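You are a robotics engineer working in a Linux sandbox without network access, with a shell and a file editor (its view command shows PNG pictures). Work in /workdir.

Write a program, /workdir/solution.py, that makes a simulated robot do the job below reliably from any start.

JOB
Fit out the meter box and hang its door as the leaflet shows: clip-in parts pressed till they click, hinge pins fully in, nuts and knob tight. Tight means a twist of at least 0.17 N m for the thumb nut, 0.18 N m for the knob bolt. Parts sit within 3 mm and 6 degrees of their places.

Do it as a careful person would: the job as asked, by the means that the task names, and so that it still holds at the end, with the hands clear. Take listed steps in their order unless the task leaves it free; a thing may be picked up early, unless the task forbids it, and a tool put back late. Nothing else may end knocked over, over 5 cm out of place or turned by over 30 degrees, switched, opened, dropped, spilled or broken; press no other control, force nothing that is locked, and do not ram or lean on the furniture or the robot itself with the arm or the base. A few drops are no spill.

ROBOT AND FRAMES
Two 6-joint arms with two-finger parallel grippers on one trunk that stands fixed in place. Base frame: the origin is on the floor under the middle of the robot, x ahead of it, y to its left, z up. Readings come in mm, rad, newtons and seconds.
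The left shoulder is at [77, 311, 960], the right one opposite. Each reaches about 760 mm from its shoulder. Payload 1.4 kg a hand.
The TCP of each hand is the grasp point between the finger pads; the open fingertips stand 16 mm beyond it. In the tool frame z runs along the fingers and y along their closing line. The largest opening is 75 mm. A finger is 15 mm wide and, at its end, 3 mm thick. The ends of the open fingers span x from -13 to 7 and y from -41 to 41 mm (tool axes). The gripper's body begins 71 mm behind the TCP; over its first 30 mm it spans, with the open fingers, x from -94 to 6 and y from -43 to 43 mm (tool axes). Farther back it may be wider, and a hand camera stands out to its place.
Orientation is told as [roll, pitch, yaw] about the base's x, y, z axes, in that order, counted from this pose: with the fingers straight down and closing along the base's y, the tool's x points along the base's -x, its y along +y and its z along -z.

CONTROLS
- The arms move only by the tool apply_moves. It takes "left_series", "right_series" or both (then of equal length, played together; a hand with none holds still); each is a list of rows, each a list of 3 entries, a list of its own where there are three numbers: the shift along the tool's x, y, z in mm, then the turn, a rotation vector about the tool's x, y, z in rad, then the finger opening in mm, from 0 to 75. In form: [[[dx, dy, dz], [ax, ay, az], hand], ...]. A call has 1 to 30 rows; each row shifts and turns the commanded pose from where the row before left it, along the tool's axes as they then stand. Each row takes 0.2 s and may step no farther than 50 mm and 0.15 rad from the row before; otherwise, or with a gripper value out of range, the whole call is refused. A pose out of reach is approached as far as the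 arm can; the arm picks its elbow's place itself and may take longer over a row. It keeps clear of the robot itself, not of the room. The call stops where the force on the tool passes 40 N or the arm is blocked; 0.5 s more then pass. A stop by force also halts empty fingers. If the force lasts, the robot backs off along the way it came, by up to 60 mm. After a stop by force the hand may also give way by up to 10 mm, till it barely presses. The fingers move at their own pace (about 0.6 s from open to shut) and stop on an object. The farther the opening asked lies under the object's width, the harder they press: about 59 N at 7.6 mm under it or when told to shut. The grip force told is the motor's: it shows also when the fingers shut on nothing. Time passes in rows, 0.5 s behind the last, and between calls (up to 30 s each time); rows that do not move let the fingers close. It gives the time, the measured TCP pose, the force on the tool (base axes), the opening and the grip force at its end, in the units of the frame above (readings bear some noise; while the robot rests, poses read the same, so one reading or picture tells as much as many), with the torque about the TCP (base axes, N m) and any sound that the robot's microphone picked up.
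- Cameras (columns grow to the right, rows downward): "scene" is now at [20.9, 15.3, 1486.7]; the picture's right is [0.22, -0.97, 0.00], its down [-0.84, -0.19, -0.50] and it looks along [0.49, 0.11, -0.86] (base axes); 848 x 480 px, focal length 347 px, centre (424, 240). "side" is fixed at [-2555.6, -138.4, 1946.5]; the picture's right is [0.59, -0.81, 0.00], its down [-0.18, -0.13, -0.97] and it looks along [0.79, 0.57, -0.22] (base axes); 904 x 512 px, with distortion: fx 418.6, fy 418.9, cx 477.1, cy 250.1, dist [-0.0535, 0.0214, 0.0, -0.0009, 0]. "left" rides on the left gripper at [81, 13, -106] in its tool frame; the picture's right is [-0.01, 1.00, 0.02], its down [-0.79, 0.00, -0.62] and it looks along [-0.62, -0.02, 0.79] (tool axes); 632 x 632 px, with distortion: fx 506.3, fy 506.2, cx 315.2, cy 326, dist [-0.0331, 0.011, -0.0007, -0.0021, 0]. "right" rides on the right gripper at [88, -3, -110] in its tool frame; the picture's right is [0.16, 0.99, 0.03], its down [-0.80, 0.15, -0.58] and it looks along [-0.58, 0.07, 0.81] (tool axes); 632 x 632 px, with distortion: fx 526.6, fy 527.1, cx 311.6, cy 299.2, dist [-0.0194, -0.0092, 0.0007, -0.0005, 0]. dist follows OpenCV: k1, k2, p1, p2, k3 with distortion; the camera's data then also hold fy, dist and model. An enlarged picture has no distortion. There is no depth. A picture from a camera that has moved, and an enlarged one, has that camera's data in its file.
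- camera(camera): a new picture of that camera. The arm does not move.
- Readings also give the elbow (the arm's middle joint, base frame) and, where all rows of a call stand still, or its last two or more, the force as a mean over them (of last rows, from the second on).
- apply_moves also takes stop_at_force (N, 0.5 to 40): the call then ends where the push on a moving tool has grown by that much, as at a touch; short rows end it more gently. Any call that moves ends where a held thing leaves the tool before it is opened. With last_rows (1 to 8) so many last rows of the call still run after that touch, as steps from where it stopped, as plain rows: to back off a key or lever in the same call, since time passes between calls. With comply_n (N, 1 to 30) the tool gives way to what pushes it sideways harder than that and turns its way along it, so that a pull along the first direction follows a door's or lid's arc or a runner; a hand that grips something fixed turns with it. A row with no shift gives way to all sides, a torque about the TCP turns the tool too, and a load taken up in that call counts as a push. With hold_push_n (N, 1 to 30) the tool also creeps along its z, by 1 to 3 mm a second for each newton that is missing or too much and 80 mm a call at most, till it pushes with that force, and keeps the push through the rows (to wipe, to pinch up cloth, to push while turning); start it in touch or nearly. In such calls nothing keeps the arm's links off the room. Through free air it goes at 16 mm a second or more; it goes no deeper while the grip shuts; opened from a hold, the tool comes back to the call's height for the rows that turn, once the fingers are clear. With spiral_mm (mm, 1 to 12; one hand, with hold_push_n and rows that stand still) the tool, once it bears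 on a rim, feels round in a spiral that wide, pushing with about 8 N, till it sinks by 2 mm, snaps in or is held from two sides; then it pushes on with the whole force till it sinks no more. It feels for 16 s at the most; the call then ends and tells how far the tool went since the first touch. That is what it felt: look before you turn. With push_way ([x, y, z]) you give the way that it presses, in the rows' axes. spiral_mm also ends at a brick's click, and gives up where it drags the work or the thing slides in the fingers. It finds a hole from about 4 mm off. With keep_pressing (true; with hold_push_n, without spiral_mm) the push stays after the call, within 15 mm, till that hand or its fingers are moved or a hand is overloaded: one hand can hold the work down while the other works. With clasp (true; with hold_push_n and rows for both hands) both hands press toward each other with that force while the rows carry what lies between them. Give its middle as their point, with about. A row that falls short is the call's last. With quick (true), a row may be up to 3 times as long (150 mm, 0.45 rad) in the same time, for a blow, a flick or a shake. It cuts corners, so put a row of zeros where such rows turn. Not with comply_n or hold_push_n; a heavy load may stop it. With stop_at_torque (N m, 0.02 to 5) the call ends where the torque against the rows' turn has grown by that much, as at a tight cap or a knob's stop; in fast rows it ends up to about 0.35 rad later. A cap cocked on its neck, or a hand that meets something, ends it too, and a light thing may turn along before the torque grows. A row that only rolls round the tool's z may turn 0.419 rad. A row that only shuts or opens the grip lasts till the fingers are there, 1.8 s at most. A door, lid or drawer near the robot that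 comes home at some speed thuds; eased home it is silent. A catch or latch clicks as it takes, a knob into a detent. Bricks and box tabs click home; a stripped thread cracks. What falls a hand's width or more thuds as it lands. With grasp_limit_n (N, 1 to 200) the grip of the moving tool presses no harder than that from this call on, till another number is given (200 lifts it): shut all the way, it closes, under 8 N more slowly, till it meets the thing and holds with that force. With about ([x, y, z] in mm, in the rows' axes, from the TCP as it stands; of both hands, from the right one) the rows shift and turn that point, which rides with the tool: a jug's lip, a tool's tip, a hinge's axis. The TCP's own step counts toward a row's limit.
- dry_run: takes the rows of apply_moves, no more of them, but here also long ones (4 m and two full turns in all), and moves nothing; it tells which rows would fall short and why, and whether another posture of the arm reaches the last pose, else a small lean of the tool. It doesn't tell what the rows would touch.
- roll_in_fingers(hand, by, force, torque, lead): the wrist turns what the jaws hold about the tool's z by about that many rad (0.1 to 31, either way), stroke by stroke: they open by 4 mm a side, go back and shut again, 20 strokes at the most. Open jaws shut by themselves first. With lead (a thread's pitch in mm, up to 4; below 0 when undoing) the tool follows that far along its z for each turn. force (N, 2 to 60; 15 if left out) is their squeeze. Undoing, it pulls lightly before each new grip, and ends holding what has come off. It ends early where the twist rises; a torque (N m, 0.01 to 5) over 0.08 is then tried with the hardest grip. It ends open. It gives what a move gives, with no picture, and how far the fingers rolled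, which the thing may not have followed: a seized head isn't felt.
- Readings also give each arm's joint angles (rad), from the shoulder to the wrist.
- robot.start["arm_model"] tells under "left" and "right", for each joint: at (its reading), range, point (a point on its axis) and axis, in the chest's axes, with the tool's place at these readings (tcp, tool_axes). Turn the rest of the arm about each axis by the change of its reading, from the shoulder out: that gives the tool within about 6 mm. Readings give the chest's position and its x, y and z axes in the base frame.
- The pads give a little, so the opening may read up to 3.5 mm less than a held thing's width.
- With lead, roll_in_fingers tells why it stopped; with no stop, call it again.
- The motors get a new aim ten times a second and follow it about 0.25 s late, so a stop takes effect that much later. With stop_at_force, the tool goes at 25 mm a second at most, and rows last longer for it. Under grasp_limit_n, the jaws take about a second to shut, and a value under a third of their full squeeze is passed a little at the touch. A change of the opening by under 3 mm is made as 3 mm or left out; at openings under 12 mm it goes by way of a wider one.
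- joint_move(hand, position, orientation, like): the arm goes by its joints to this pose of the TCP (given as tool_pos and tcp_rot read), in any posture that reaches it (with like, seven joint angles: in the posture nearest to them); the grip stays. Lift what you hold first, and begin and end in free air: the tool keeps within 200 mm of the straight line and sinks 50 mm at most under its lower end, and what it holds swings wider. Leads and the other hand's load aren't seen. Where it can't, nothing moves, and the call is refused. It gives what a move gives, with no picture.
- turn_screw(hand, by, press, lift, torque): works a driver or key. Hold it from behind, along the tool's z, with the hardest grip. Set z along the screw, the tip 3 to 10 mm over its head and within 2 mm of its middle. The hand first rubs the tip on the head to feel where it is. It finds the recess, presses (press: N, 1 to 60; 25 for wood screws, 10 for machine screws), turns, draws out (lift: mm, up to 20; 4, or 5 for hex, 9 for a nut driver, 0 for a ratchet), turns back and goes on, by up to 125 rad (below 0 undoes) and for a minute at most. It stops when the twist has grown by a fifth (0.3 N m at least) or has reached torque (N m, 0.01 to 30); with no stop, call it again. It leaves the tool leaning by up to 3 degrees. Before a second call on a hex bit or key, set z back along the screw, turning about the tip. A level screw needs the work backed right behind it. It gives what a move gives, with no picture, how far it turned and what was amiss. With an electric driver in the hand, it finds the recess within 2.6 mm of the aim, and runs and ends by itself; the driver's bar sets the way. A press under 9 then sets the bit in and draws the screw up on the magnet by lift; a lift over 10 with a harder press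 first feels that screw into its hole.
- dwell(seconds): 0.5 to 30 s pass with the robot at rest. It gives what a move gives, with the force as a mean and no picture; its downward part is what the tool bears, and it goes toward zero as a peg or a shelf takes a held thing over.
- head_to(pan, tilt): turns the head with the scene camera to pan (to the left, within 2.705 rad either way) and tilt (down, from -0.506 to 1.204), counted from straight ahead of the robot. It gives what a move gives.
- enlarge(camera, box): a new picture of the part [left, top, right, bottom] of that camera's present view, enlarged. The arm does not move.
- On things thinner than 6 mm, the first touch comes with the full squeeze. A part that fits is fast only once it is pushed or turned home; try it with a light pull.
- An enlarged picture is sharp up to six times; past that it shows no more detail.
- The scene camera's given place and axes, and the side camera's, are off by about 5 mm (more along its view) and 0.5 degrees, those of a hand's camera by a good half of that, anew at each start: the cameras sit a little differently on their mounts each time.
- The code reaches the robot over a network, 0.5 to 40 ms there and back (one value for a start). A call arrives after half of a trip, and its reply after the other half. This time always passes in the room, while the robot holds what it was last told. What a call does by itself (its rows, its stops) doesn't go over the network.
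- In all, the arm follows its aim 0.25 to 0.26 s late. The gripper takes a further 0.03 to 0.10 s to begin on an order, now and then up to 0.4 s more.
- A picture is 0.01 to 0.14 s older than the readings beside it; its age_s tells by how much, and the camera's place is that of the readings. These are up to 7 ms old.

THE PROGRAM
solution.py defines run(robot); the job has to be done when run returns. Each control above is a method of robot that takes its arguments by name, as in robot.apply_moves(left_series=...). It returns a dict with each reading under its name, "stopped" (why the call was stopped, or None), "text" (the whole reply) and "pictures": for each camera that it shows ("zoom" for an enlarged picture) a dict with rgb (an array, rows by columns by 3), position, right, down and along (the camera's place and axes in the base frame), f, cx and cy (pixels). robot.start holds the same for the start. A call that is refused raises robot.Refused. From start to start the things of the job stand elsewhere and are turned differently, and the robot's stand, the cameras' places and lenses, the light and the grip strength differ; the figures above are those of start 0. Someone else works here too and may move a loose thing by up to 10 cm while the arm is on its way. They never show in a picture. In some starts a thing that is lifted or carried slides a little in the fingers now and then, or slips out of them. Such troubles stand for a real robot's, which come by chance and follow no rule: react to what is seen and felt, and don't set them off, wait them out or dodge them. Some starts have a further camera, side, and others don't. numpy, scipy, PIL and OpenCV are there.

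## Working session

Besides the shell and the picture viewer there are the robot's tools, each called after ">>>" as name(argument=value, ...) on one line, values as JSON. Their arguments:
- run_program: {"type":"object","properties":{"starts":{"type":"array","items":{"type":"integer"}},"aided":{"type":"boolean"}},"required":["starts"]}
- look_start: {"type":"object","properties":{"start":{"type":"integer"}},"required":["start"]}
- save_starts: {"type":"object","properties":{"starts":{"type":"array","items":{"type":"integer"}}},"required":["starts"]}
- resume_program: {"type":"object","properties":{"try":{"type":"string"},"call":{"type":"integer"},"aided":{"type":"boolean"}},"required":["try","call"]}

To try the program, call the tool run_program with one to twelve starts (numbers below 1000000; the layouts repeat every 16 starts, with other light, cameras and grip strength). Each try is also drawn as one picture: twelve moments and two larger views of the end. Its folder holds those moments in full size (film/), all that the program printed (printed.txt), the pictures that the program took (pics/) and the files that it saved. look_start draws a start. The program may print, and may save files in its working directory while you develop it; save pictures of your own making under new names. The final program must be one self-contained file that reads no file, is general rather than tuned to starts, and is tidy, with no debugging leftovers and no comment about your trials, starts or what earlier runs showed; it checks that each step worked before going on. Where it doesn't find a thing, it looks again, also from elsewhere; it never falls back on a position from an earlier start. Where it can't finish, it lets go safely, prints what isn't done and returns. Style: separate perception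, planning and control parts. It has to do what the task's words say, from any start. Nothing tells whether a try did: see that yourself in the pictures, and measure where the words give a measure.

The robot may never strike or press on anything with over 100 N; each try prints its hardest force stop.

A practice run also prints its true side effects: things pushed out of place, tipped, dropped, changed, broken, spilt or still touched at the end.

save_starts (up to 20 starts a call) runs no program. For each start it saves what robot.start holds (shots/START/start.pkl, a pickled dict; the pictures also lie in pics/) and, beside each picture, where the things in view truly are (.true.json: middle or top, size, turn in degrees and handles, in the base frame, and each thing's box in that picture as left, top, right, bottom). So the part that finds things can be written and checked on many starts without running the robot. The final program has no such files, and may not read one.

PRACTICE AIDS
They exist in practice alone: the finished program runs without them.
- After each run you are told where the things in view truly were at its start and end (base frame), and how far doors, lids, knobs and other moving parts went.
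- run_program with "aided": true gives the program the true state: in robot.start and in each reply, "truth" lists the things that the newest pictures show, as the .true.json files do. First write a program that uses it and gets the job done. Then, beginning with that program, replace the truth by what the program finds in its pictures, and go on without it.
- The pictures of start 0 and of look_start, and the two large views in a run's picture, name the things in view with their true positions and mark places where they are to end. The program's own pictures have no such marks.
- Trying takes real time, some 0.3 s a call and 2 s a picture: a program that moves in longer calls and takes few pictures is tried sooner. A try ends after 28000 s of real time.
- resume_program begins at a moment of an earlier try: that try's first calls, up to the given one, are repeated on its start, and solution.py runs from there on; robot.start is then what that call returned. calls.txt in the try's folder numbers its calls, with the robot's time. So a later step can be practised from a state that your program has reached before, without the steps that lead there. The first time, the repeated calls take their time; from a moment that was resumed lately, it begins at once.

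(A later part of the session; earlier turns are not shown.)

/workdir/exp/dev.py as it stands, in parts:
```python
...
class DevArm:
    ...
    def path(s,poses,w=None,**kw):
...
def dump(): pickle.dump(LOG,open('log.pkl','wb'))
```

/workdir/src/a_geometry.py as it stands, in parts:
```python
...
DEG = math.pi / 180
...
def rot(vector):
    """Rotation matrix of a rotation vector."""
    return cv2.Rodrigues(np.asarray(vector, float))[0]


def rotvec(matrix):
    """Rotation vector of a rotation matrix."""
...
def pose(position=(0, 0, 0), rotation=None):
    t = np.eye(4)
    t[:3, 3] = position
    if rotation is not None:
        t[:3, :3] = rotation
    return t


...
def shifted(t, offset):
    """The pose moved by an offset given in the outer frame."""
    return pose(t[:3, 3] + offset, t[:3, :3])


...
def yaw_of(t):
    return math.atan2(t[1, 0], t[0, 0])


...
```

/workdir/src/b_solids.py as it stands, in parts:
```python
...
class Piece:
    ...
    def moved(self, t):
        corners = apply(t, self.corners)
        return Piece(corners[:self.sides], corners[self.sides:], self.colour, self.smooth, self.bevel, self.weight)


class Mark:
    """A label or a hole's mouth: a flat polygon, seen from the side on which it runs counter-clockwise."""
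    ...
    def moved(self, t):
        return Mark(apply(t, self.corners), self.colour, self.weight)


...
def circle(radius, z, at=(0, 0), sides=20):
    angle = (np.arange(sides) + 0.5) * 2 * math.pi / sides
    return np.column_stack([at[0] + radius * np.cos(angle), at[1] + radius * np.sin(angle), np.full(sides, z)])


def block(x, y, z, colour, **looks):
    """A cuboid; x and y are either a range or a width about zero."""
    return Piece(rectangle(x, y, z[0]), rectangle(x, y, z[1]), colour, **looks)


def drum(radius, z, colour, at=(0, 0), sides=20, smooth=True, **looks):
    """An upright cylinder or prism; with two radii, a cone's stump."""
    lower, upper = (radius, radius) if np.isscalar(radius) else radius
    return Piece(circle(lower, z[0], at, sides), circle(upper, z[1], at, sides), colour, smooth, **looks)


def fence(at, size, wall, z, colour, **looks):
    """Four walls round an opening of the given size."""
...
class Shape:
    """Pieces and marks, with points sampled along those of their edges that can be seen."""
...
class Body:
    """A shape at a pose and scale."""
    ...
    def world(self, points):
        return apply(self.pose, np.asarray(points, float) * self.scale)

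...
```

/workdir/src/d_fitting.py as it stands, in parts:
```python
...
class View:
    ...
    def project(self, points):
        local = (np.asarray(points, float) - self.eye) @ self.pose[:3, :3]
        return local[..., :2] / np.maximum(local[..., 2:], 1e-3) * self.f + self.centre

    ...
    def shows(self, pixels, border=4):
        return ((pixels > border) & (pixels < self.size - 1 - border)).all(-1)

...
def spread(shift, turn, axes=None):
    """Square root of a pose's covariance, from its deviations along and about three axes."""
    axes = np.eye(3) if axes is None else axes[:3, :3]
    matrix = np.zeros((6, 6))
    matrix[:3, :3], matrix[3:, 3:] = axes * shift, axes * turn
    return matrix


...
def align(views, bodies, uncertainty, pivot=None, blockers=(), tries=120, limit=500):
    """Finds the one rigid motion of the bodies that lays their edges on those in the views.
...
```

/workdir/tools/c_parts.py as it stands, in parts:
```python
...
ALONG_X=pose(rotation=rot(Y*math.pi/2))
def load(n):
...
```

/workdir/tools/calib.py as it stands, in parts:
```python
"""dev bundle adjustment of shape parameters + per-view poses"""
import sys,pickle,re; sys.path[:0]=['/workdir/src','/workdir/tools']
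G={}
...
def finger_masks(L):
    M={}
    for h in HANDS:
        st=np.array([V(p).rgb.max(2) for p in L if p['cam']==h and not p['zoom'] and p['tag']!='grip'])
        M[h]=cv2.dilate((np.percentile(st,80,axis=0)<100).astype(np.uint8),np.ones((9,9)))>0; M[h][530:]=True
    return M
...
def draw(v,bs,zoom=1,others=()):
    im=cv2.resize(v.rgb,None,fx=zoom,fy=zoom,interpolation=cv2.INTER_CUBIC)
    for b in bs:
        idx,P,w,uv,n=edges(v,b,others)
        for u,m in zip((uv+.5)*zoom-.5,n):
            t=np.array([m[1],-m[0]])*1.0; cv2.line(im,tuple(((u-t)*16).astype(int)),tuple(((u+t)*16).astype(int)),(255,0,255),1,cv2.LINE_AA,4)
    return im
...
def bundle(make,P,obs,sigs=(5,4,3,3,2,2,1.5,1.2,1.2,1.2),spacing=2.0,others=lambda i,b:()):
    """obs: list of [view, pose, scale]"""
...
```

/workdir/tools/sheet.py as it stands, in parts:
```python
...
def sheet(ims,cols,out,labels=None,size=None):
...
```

View /tmp/s.jpg

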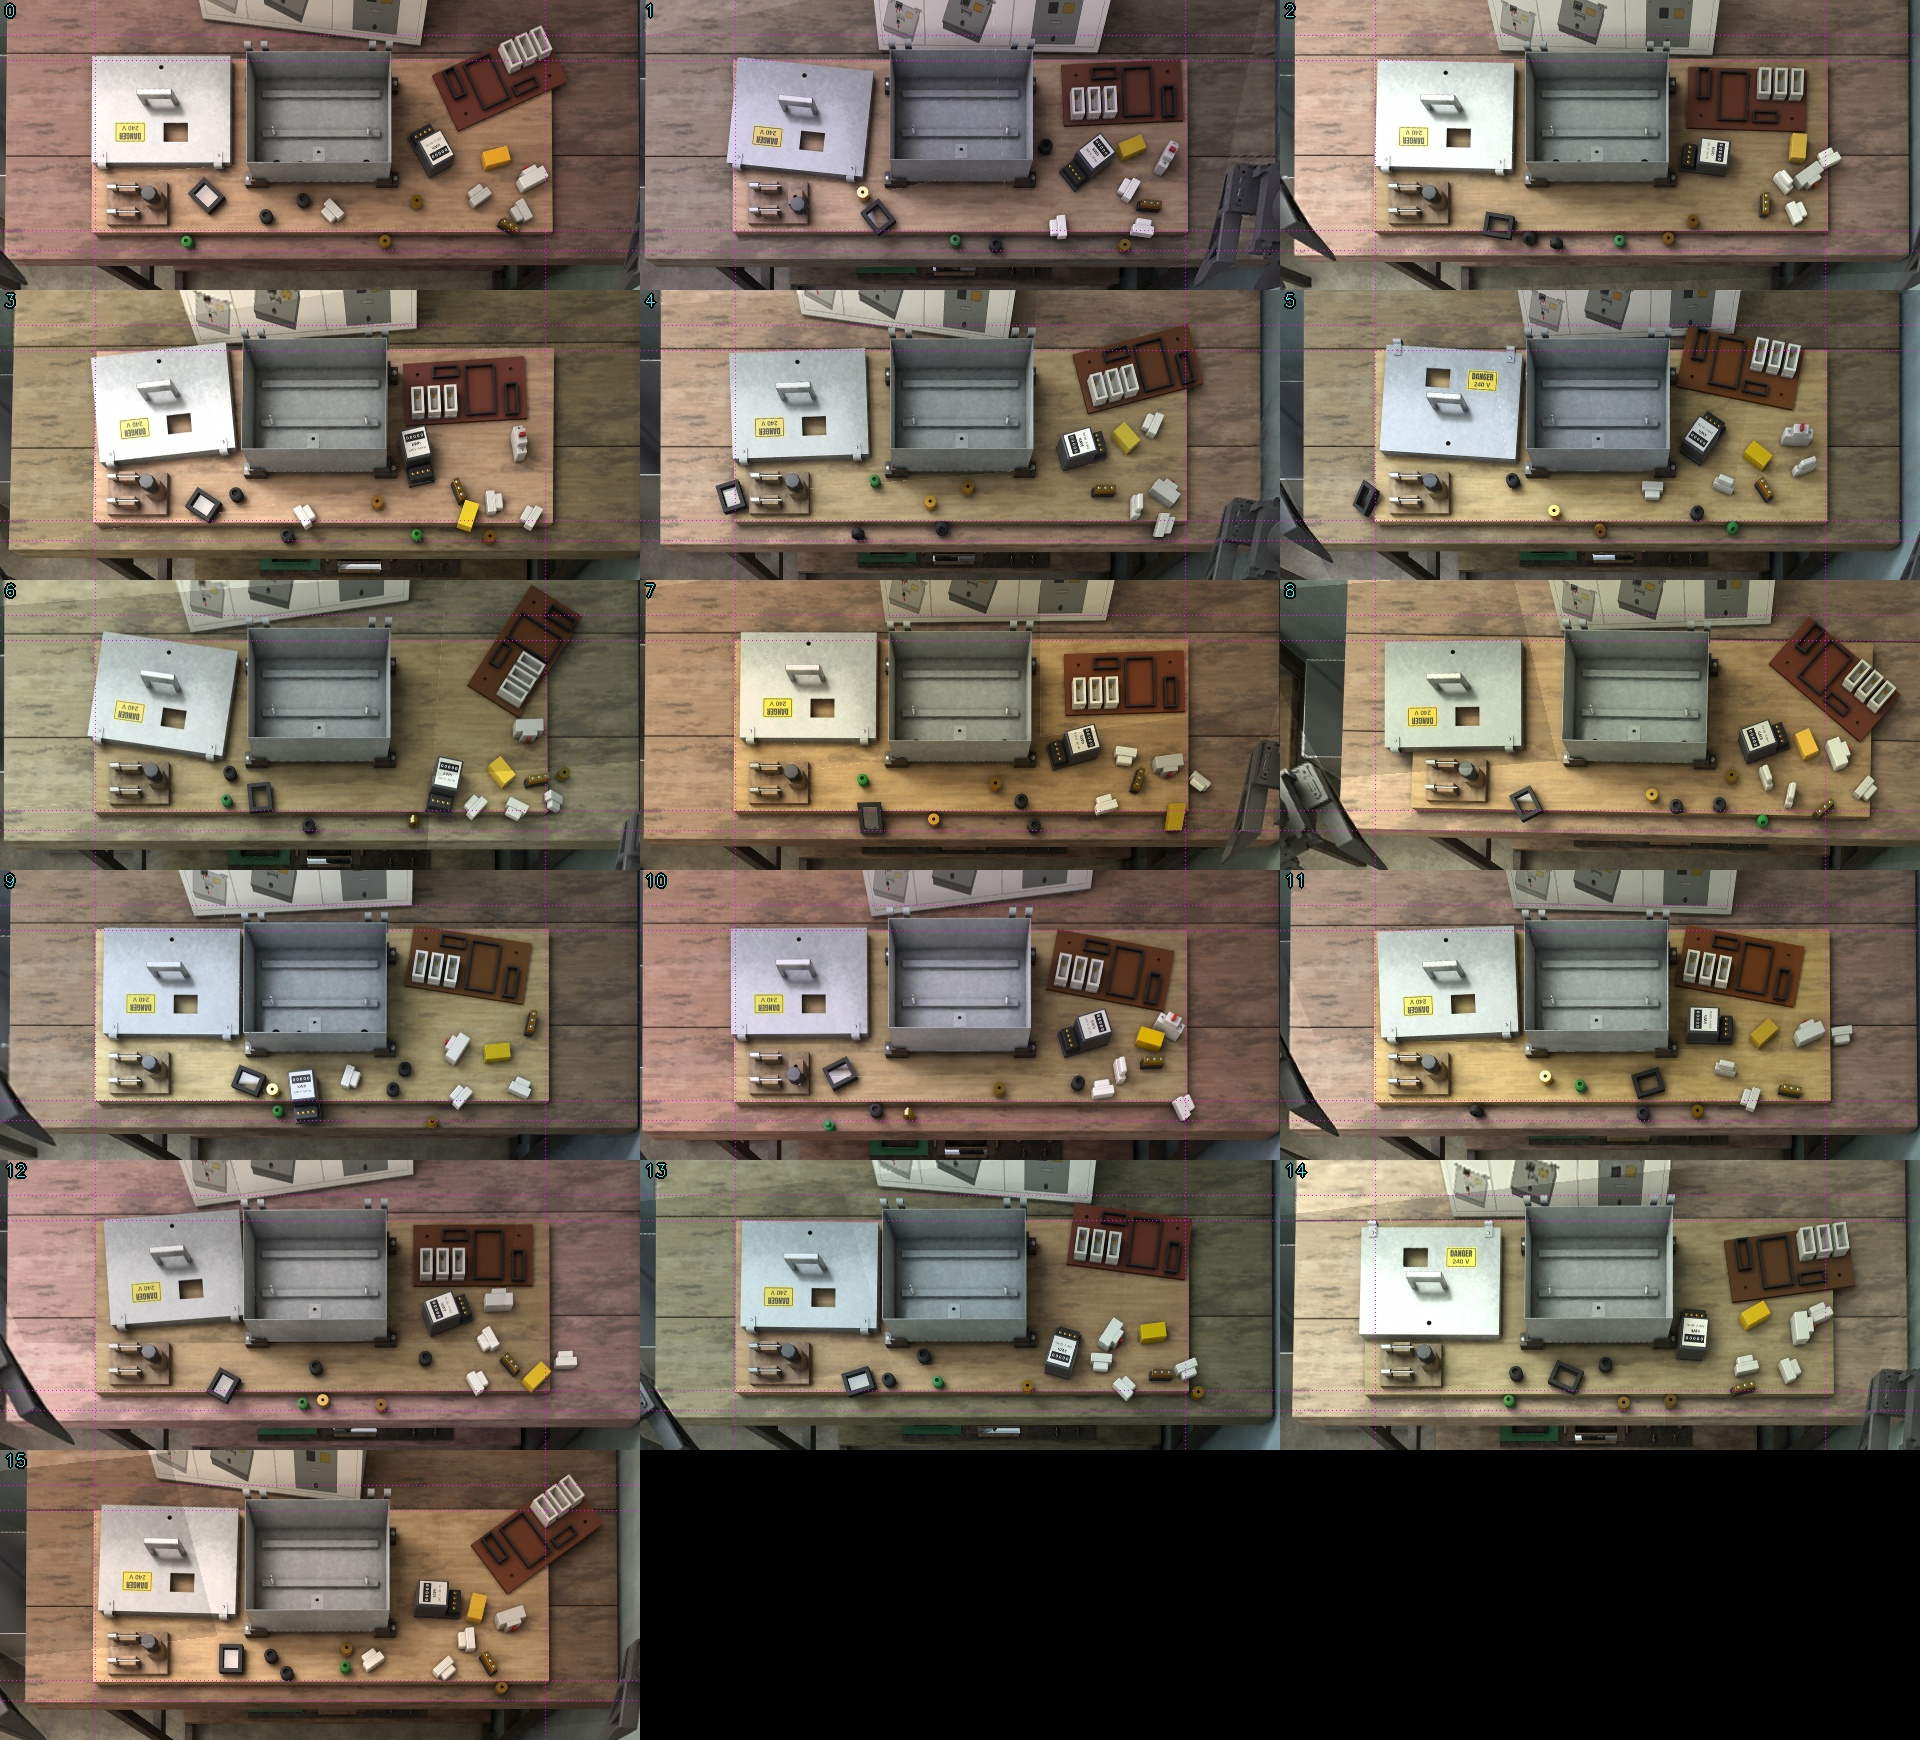

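```bash
cd /workdir && export OMP_NUM_THREADS=1 && cat > tools/c_jig.py <<'EOF'
from c_parts import *
K=240/230
def box(P):
    W,D,H,t=P('W',264,0.001),P('D',204),P('H',60),1.6; F=P('floor',1.6,.001)
    it=fence((0,0),(W-2*t,D-2*t),t,(F,H),'steel')+[block(W,D,(P('z0',0,.5),F),'steel')]
    rh=P('rh',8)
    for y in (P('r1',-10.3),P('r2',67.5)): it.append(block(P('rl',229),(y-P('rw',13)/2,y+P('rw')/2),(F,rh),'steel',weight=.5))
    for sx in (-1,1):
        at=(sx*P('sx',92),P('sy',-10.3))
        it+=[drum(P('sr',2.8,0.2),(rh,P('sh',19)),'steel',at,12),drum(P('sr2',1.8,.2),(P('sh'),P('sh2',22.5)),'steel',at,12)]
        it.append(Mark(circle(P('hr',8.4),P('hz',1.6),(sx*P('hx',88),P('hy',-66.7,5))),'hole'))
        for x0,x1 in ((P('k0',92),P('k1',104)),(P('k2',122),P('k3',134))):
            it.append(drum(P('kr',5.2),sorted((sx*x0,sx*x1)),'steel',(-P('kz',62,5),P('ky',112,5)),16).moved(ALONG_X))
    it.append(Mark(circle(P('hr2',5.9),P('hz'),(P('hx2',-42,5),P('hy'))),'hole'))
    it.append(block(P('tw',22),(-D/2+t,P('ty',-73)),(P('tz0',54),P('tz',60)),'steel'))
    it.append(Mark(circle(P('thr',3),P('tz'),(0,P('thy',-83)),12),'hole'))
    return it
def jig(P):
    it=[block((P('bx0',-452,5),P('bx1',456,5)),(P('by0',-203,5),P('by1',142,5)),(P('bz',-14.6,.5),0),'wood')]
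    x,y=P('rx',-385,5),P('ry',-144,5)
    it+=[block((x-43,x+77),(y-42,y+42),(0,8),'wood'),block((x+45,x+73),(y-14,y+14),(8,26),'wood'),drum(15,(32.5,44),'black',sides=8,smooth=False,bevel=.5).moved(pose([x+59,y,0],rot(Z*math.pi/8)))]
    for sy in (-24,24): it.append(drum(5.5,(43.5,61),'steel').moved(pose([x+30.5,y+sy,22],rot(-Y*math.pi/2))))
    for sx in (-1,1):
        it.append(block((sx*P('cx0',103,4),sx*P('cx1',143,4)),(P('cy0',-111,4),P('cy1',-103,4)),(0,P('ch',14)),'iron'))
    it.append(block((P('tx0',-640,30),P('tx1',640,30)),(P('ty0',-252,10),500),(-44,P('bz')),'wood2'))
    return it
if __name__=='__main__':
    out=pickle.load(open('/workdir/data/err.pkl','rb')); obs=[]
    for n,s in ((5,268/260/K),(0,256/260/K)):
        L=pickle.load(open(f'/workdir/data/views{n}.pkl','rb')); M=finger_masks(L[:30]+L[112:140])
        for r in out[n][1][::2]:
            v=V(L[r['i']]); v.mask=M[r['h']]; obs.append([v,r['T2'],s])
        del L
        truth,VS=load(n); B=pickle.load(open('/workdir/data/cal.pkl','rb'))[n][0]; sh=Shape(box(Par()),3)
        for v in VS:
            if v is not None and v.p['cam']!='scene' and re.match(r'(hinge|holes) \d',v.p['tag']) and not v.p['zoom']:
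                v.mask=M[v.p['cam']]; f=align([v],[Body(sh,B,s)],spread(3,.01))
                if f.score>.35: obs.append([v,f.motion@B,s])
        del VS
    P=Par(); sh=bundle(box,P,obs,sigs=(2,1.5,1.5,1.2,1.2,1,1,1,1,1),spacing=3)
    bi=box(P); Q=Par(); sh=bundle(lambda Q:bi+jig(Q),Q,obs,sigs=(8,6,5,4,3,2,1.5,1.2,1),spacing=5)
    ims=[draw(o[0],[Body(sh,*o[1:])]) for o in (obs[12],obs[-1],obs[-4],obs[-5])]
    BX=pickle.load(open('/workdir/data/boxes.pkl','rb')); obs=[]
    for n in range(16):
        T,s,z=BX[n]; v=V(pickle.load(open(f'/workdir/data/scene{n}.pkl','rb'))[0]); 
        if n==8: T=shifted(T,[0,-70,0])
        f=align([v],[Body(sh,T,s/K)],spread(5 if n!=8 else 12,.02),tries=500); obs.append([v,f.motion@T,s/K])
    sh=bundle(lambda Q:bi+jig(Q),Q,obs,sigs=(3,2,2,1.5,1.2,1,1),spacing=5)
    ims+=[draw(o[0],[Body(sh,*o[1:])])[:,100:732] for o in (obs[8],obs[14])]
    sheet(ims,3,'/tmp/s.jpg')
    pickle.dump([o[1:] for o in obs],open('/workdir/data/jigs.pkl','wb'))
EOF
cd tools; time python c_jig.py | grep -v '^ [01]\.\|^q'
```

```text
W=264.00(0.0) D=203.88(0.1) H=59.13(0.0) floor=1.60(0.0) z0=-0.33(0.1) rh=6.97(0.0) r1=-10.21(0.0) r2=67.51(0.1) rl=228.32(0.2) rw=13.21(0.0) sx=92.07(0.0) sy=-10.02(0.1) sr=2.88(0.0) sh=21.18(0.1) sr2=1.80(0.2) sh2=22.50(2.0) hr=8.26(0.0) hz=1.74(0.1) hx=88.07(0.1) hy=-67.08(0.1) k0=92.14(0.1) k1=103.98(0.1) k2=122.15(0.1) k3=134.08(0.1) kr=5.25(0.0) kz=61.31(0.1) ky=111.97(0.1) hr2=5.81(0.1) hx2=-42.10(0.1) tw=22.27(0.1) ty=-73.05(0.1) tz0=52.58(0.1) tz=59.51(0.1) thr=3.10(0.0) thy=-83.14(0.1)
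bx0=-449.29(0.4) bx1=427.75(0.6) by0=-198.45(0.2) by1=147.27(0.1) bz=-14.78(0.1) rx=-389.13(0.9) ry=-144.68(0.2) cx0=107.55(0.1) cx1=137.40(0.2) cy0=-107.23(0.1) cy1=-101.14(1.6) ch=11.27(0.1) tx0=-585.63(0.5) tx1=595.92(0.8) ty0=-233.87(0.4)
bx0=-450.96(0.5) bx1=431.66(0.9) by0=-201.45(0.2) by1=143.74(0.3) bz=-12.92(0.2) rx=-375.58(0.4) ry=-148.88(0.3) cx0=105.27(2.2) cx1=147.99(0.8) cy0=-113.30(0.6) cy1=-110.57(0.9) ch=20.53(1.1) tx0=-601.70(0.7) tx1=602.11(0.7) ty0=-237.01(0.2)
real	0m26.217s
user	0m26.814s
sys	0m0.711s
```

View /tmp/s.jpg

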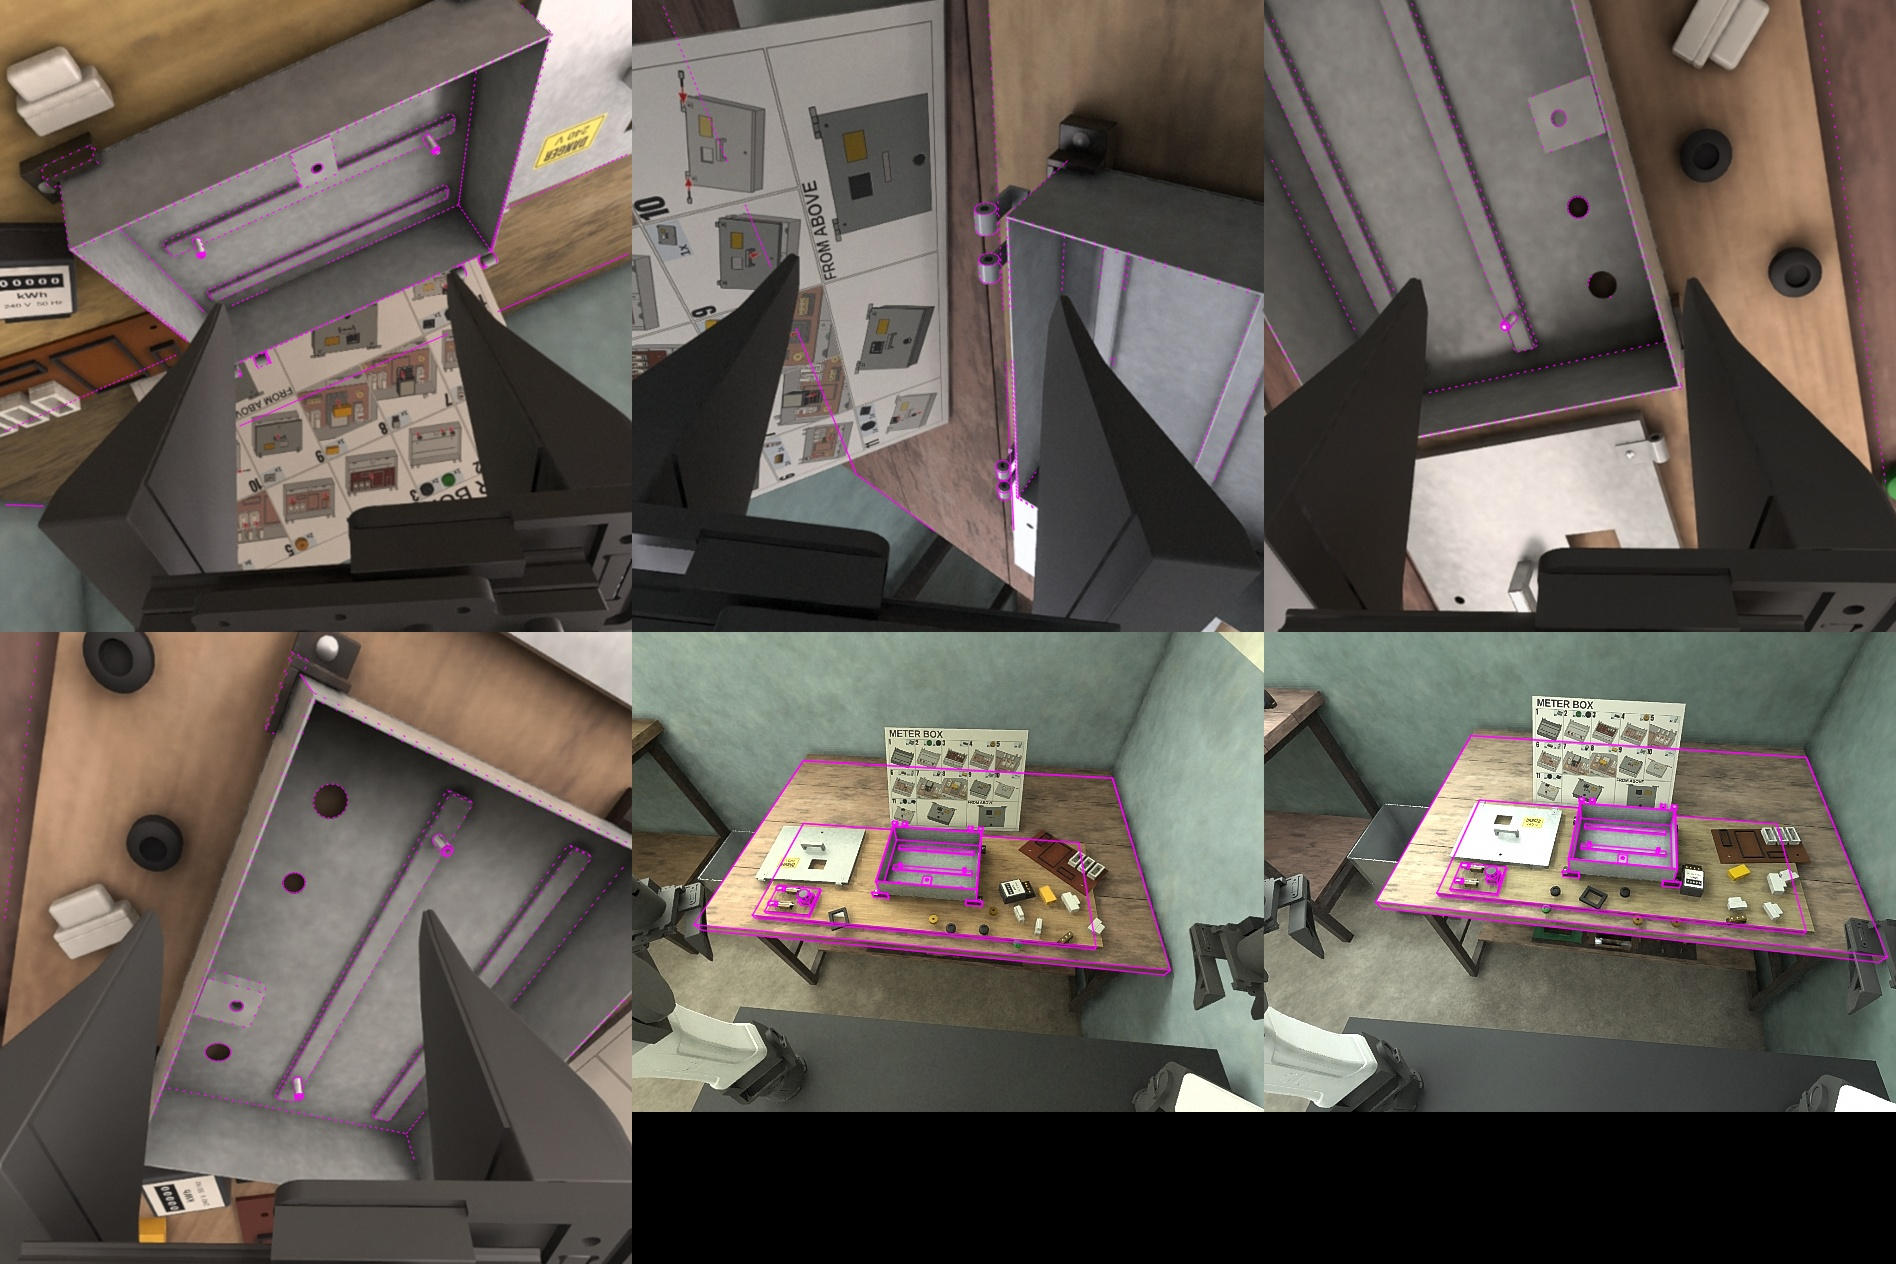

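```bash
cd /workdir && export OMP_NUM_THREADS=1 && cat > /tmp/k.py <<'EOF'
import sys; sys.path.insert(0,'/workdir/tools')
from c_jig import *
J=pickle.load(open('/workdir/data/jigs.pkl','rb'))
P=Par(); box(P); P.update(floor=2.3,hz=2.3,rh=7.8,H=59.9,hy=-67,sh=22,sh2=25,tz0=53); bi=box(P); sb=Shape(bi,3)
ims=[]
for n in (2,5,8,14):
    D=pickle.load(open(f'/workdir/data/scene{n}.pkl','rb')); vs=[V(p) for p in D[1:]]; T,s=J[n]
    T=pose(T[:3,3],rot(Z*yaw_of(T))); f=align(vs,[Body(sb,T,s)],spread(6,.01),tries=300); T=f.motion@T; print(f.score,rotvec(f.motion)/DEG); b=Body(sb,T,s)
    for (x0,x1,y0,y1,z) in ((-470,-270,-260,-80,0),(-470,-270,-260,-80,8),(400,600,-260,-80,0),(60,260,-130,50,20),(60,260,20,200,0)):
        k=1.9; A,B=np.meshgrid(np.arange(x0,x1,1/k),np.arange(y1,y0,-1/k)); Pw=b.world(np.stack([A,B,0*A+z],-1)); im=np.zeros(A.shape+(3,),np.uint8)
        for v in vs:
            uv=v.project(Pw); m=v.shows(uv,-1); im[m]=cv2.remap(v.rgb,uv.astype(np.float32),None,cv2.INTER_LINEAR)[m]
        for x in range(-600,600,50):
            if x0<x<x1: im[::3,int((x-x0)*k)]=(255,0,255); cv2.putText(im,str(x),(int((x-x0)*k),12),0,.4,(0,255,255))
        for y in range(-600,600,50):
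            if y0<y<y1: im[int((y1-y)*k),::3]=(255,0,255); cv2.putText(im,str(y),(0,int((y1-y)*k)),0,.4,(0,255,255))
        ims.append(im)
sheet(ims,5,'/tmp/s.jpg')
EOF
python /tmp/k.py
```

```text
0.6288955928112879 [ 0.26  0.06 -0.25]
0.626509741511228 [-0.25 -0.08  0.14]
0.65041405473131 [-0.42 -0.06  0.1 ]
0.6191502563332933 [-0.58 -0.32 -0.05]
```

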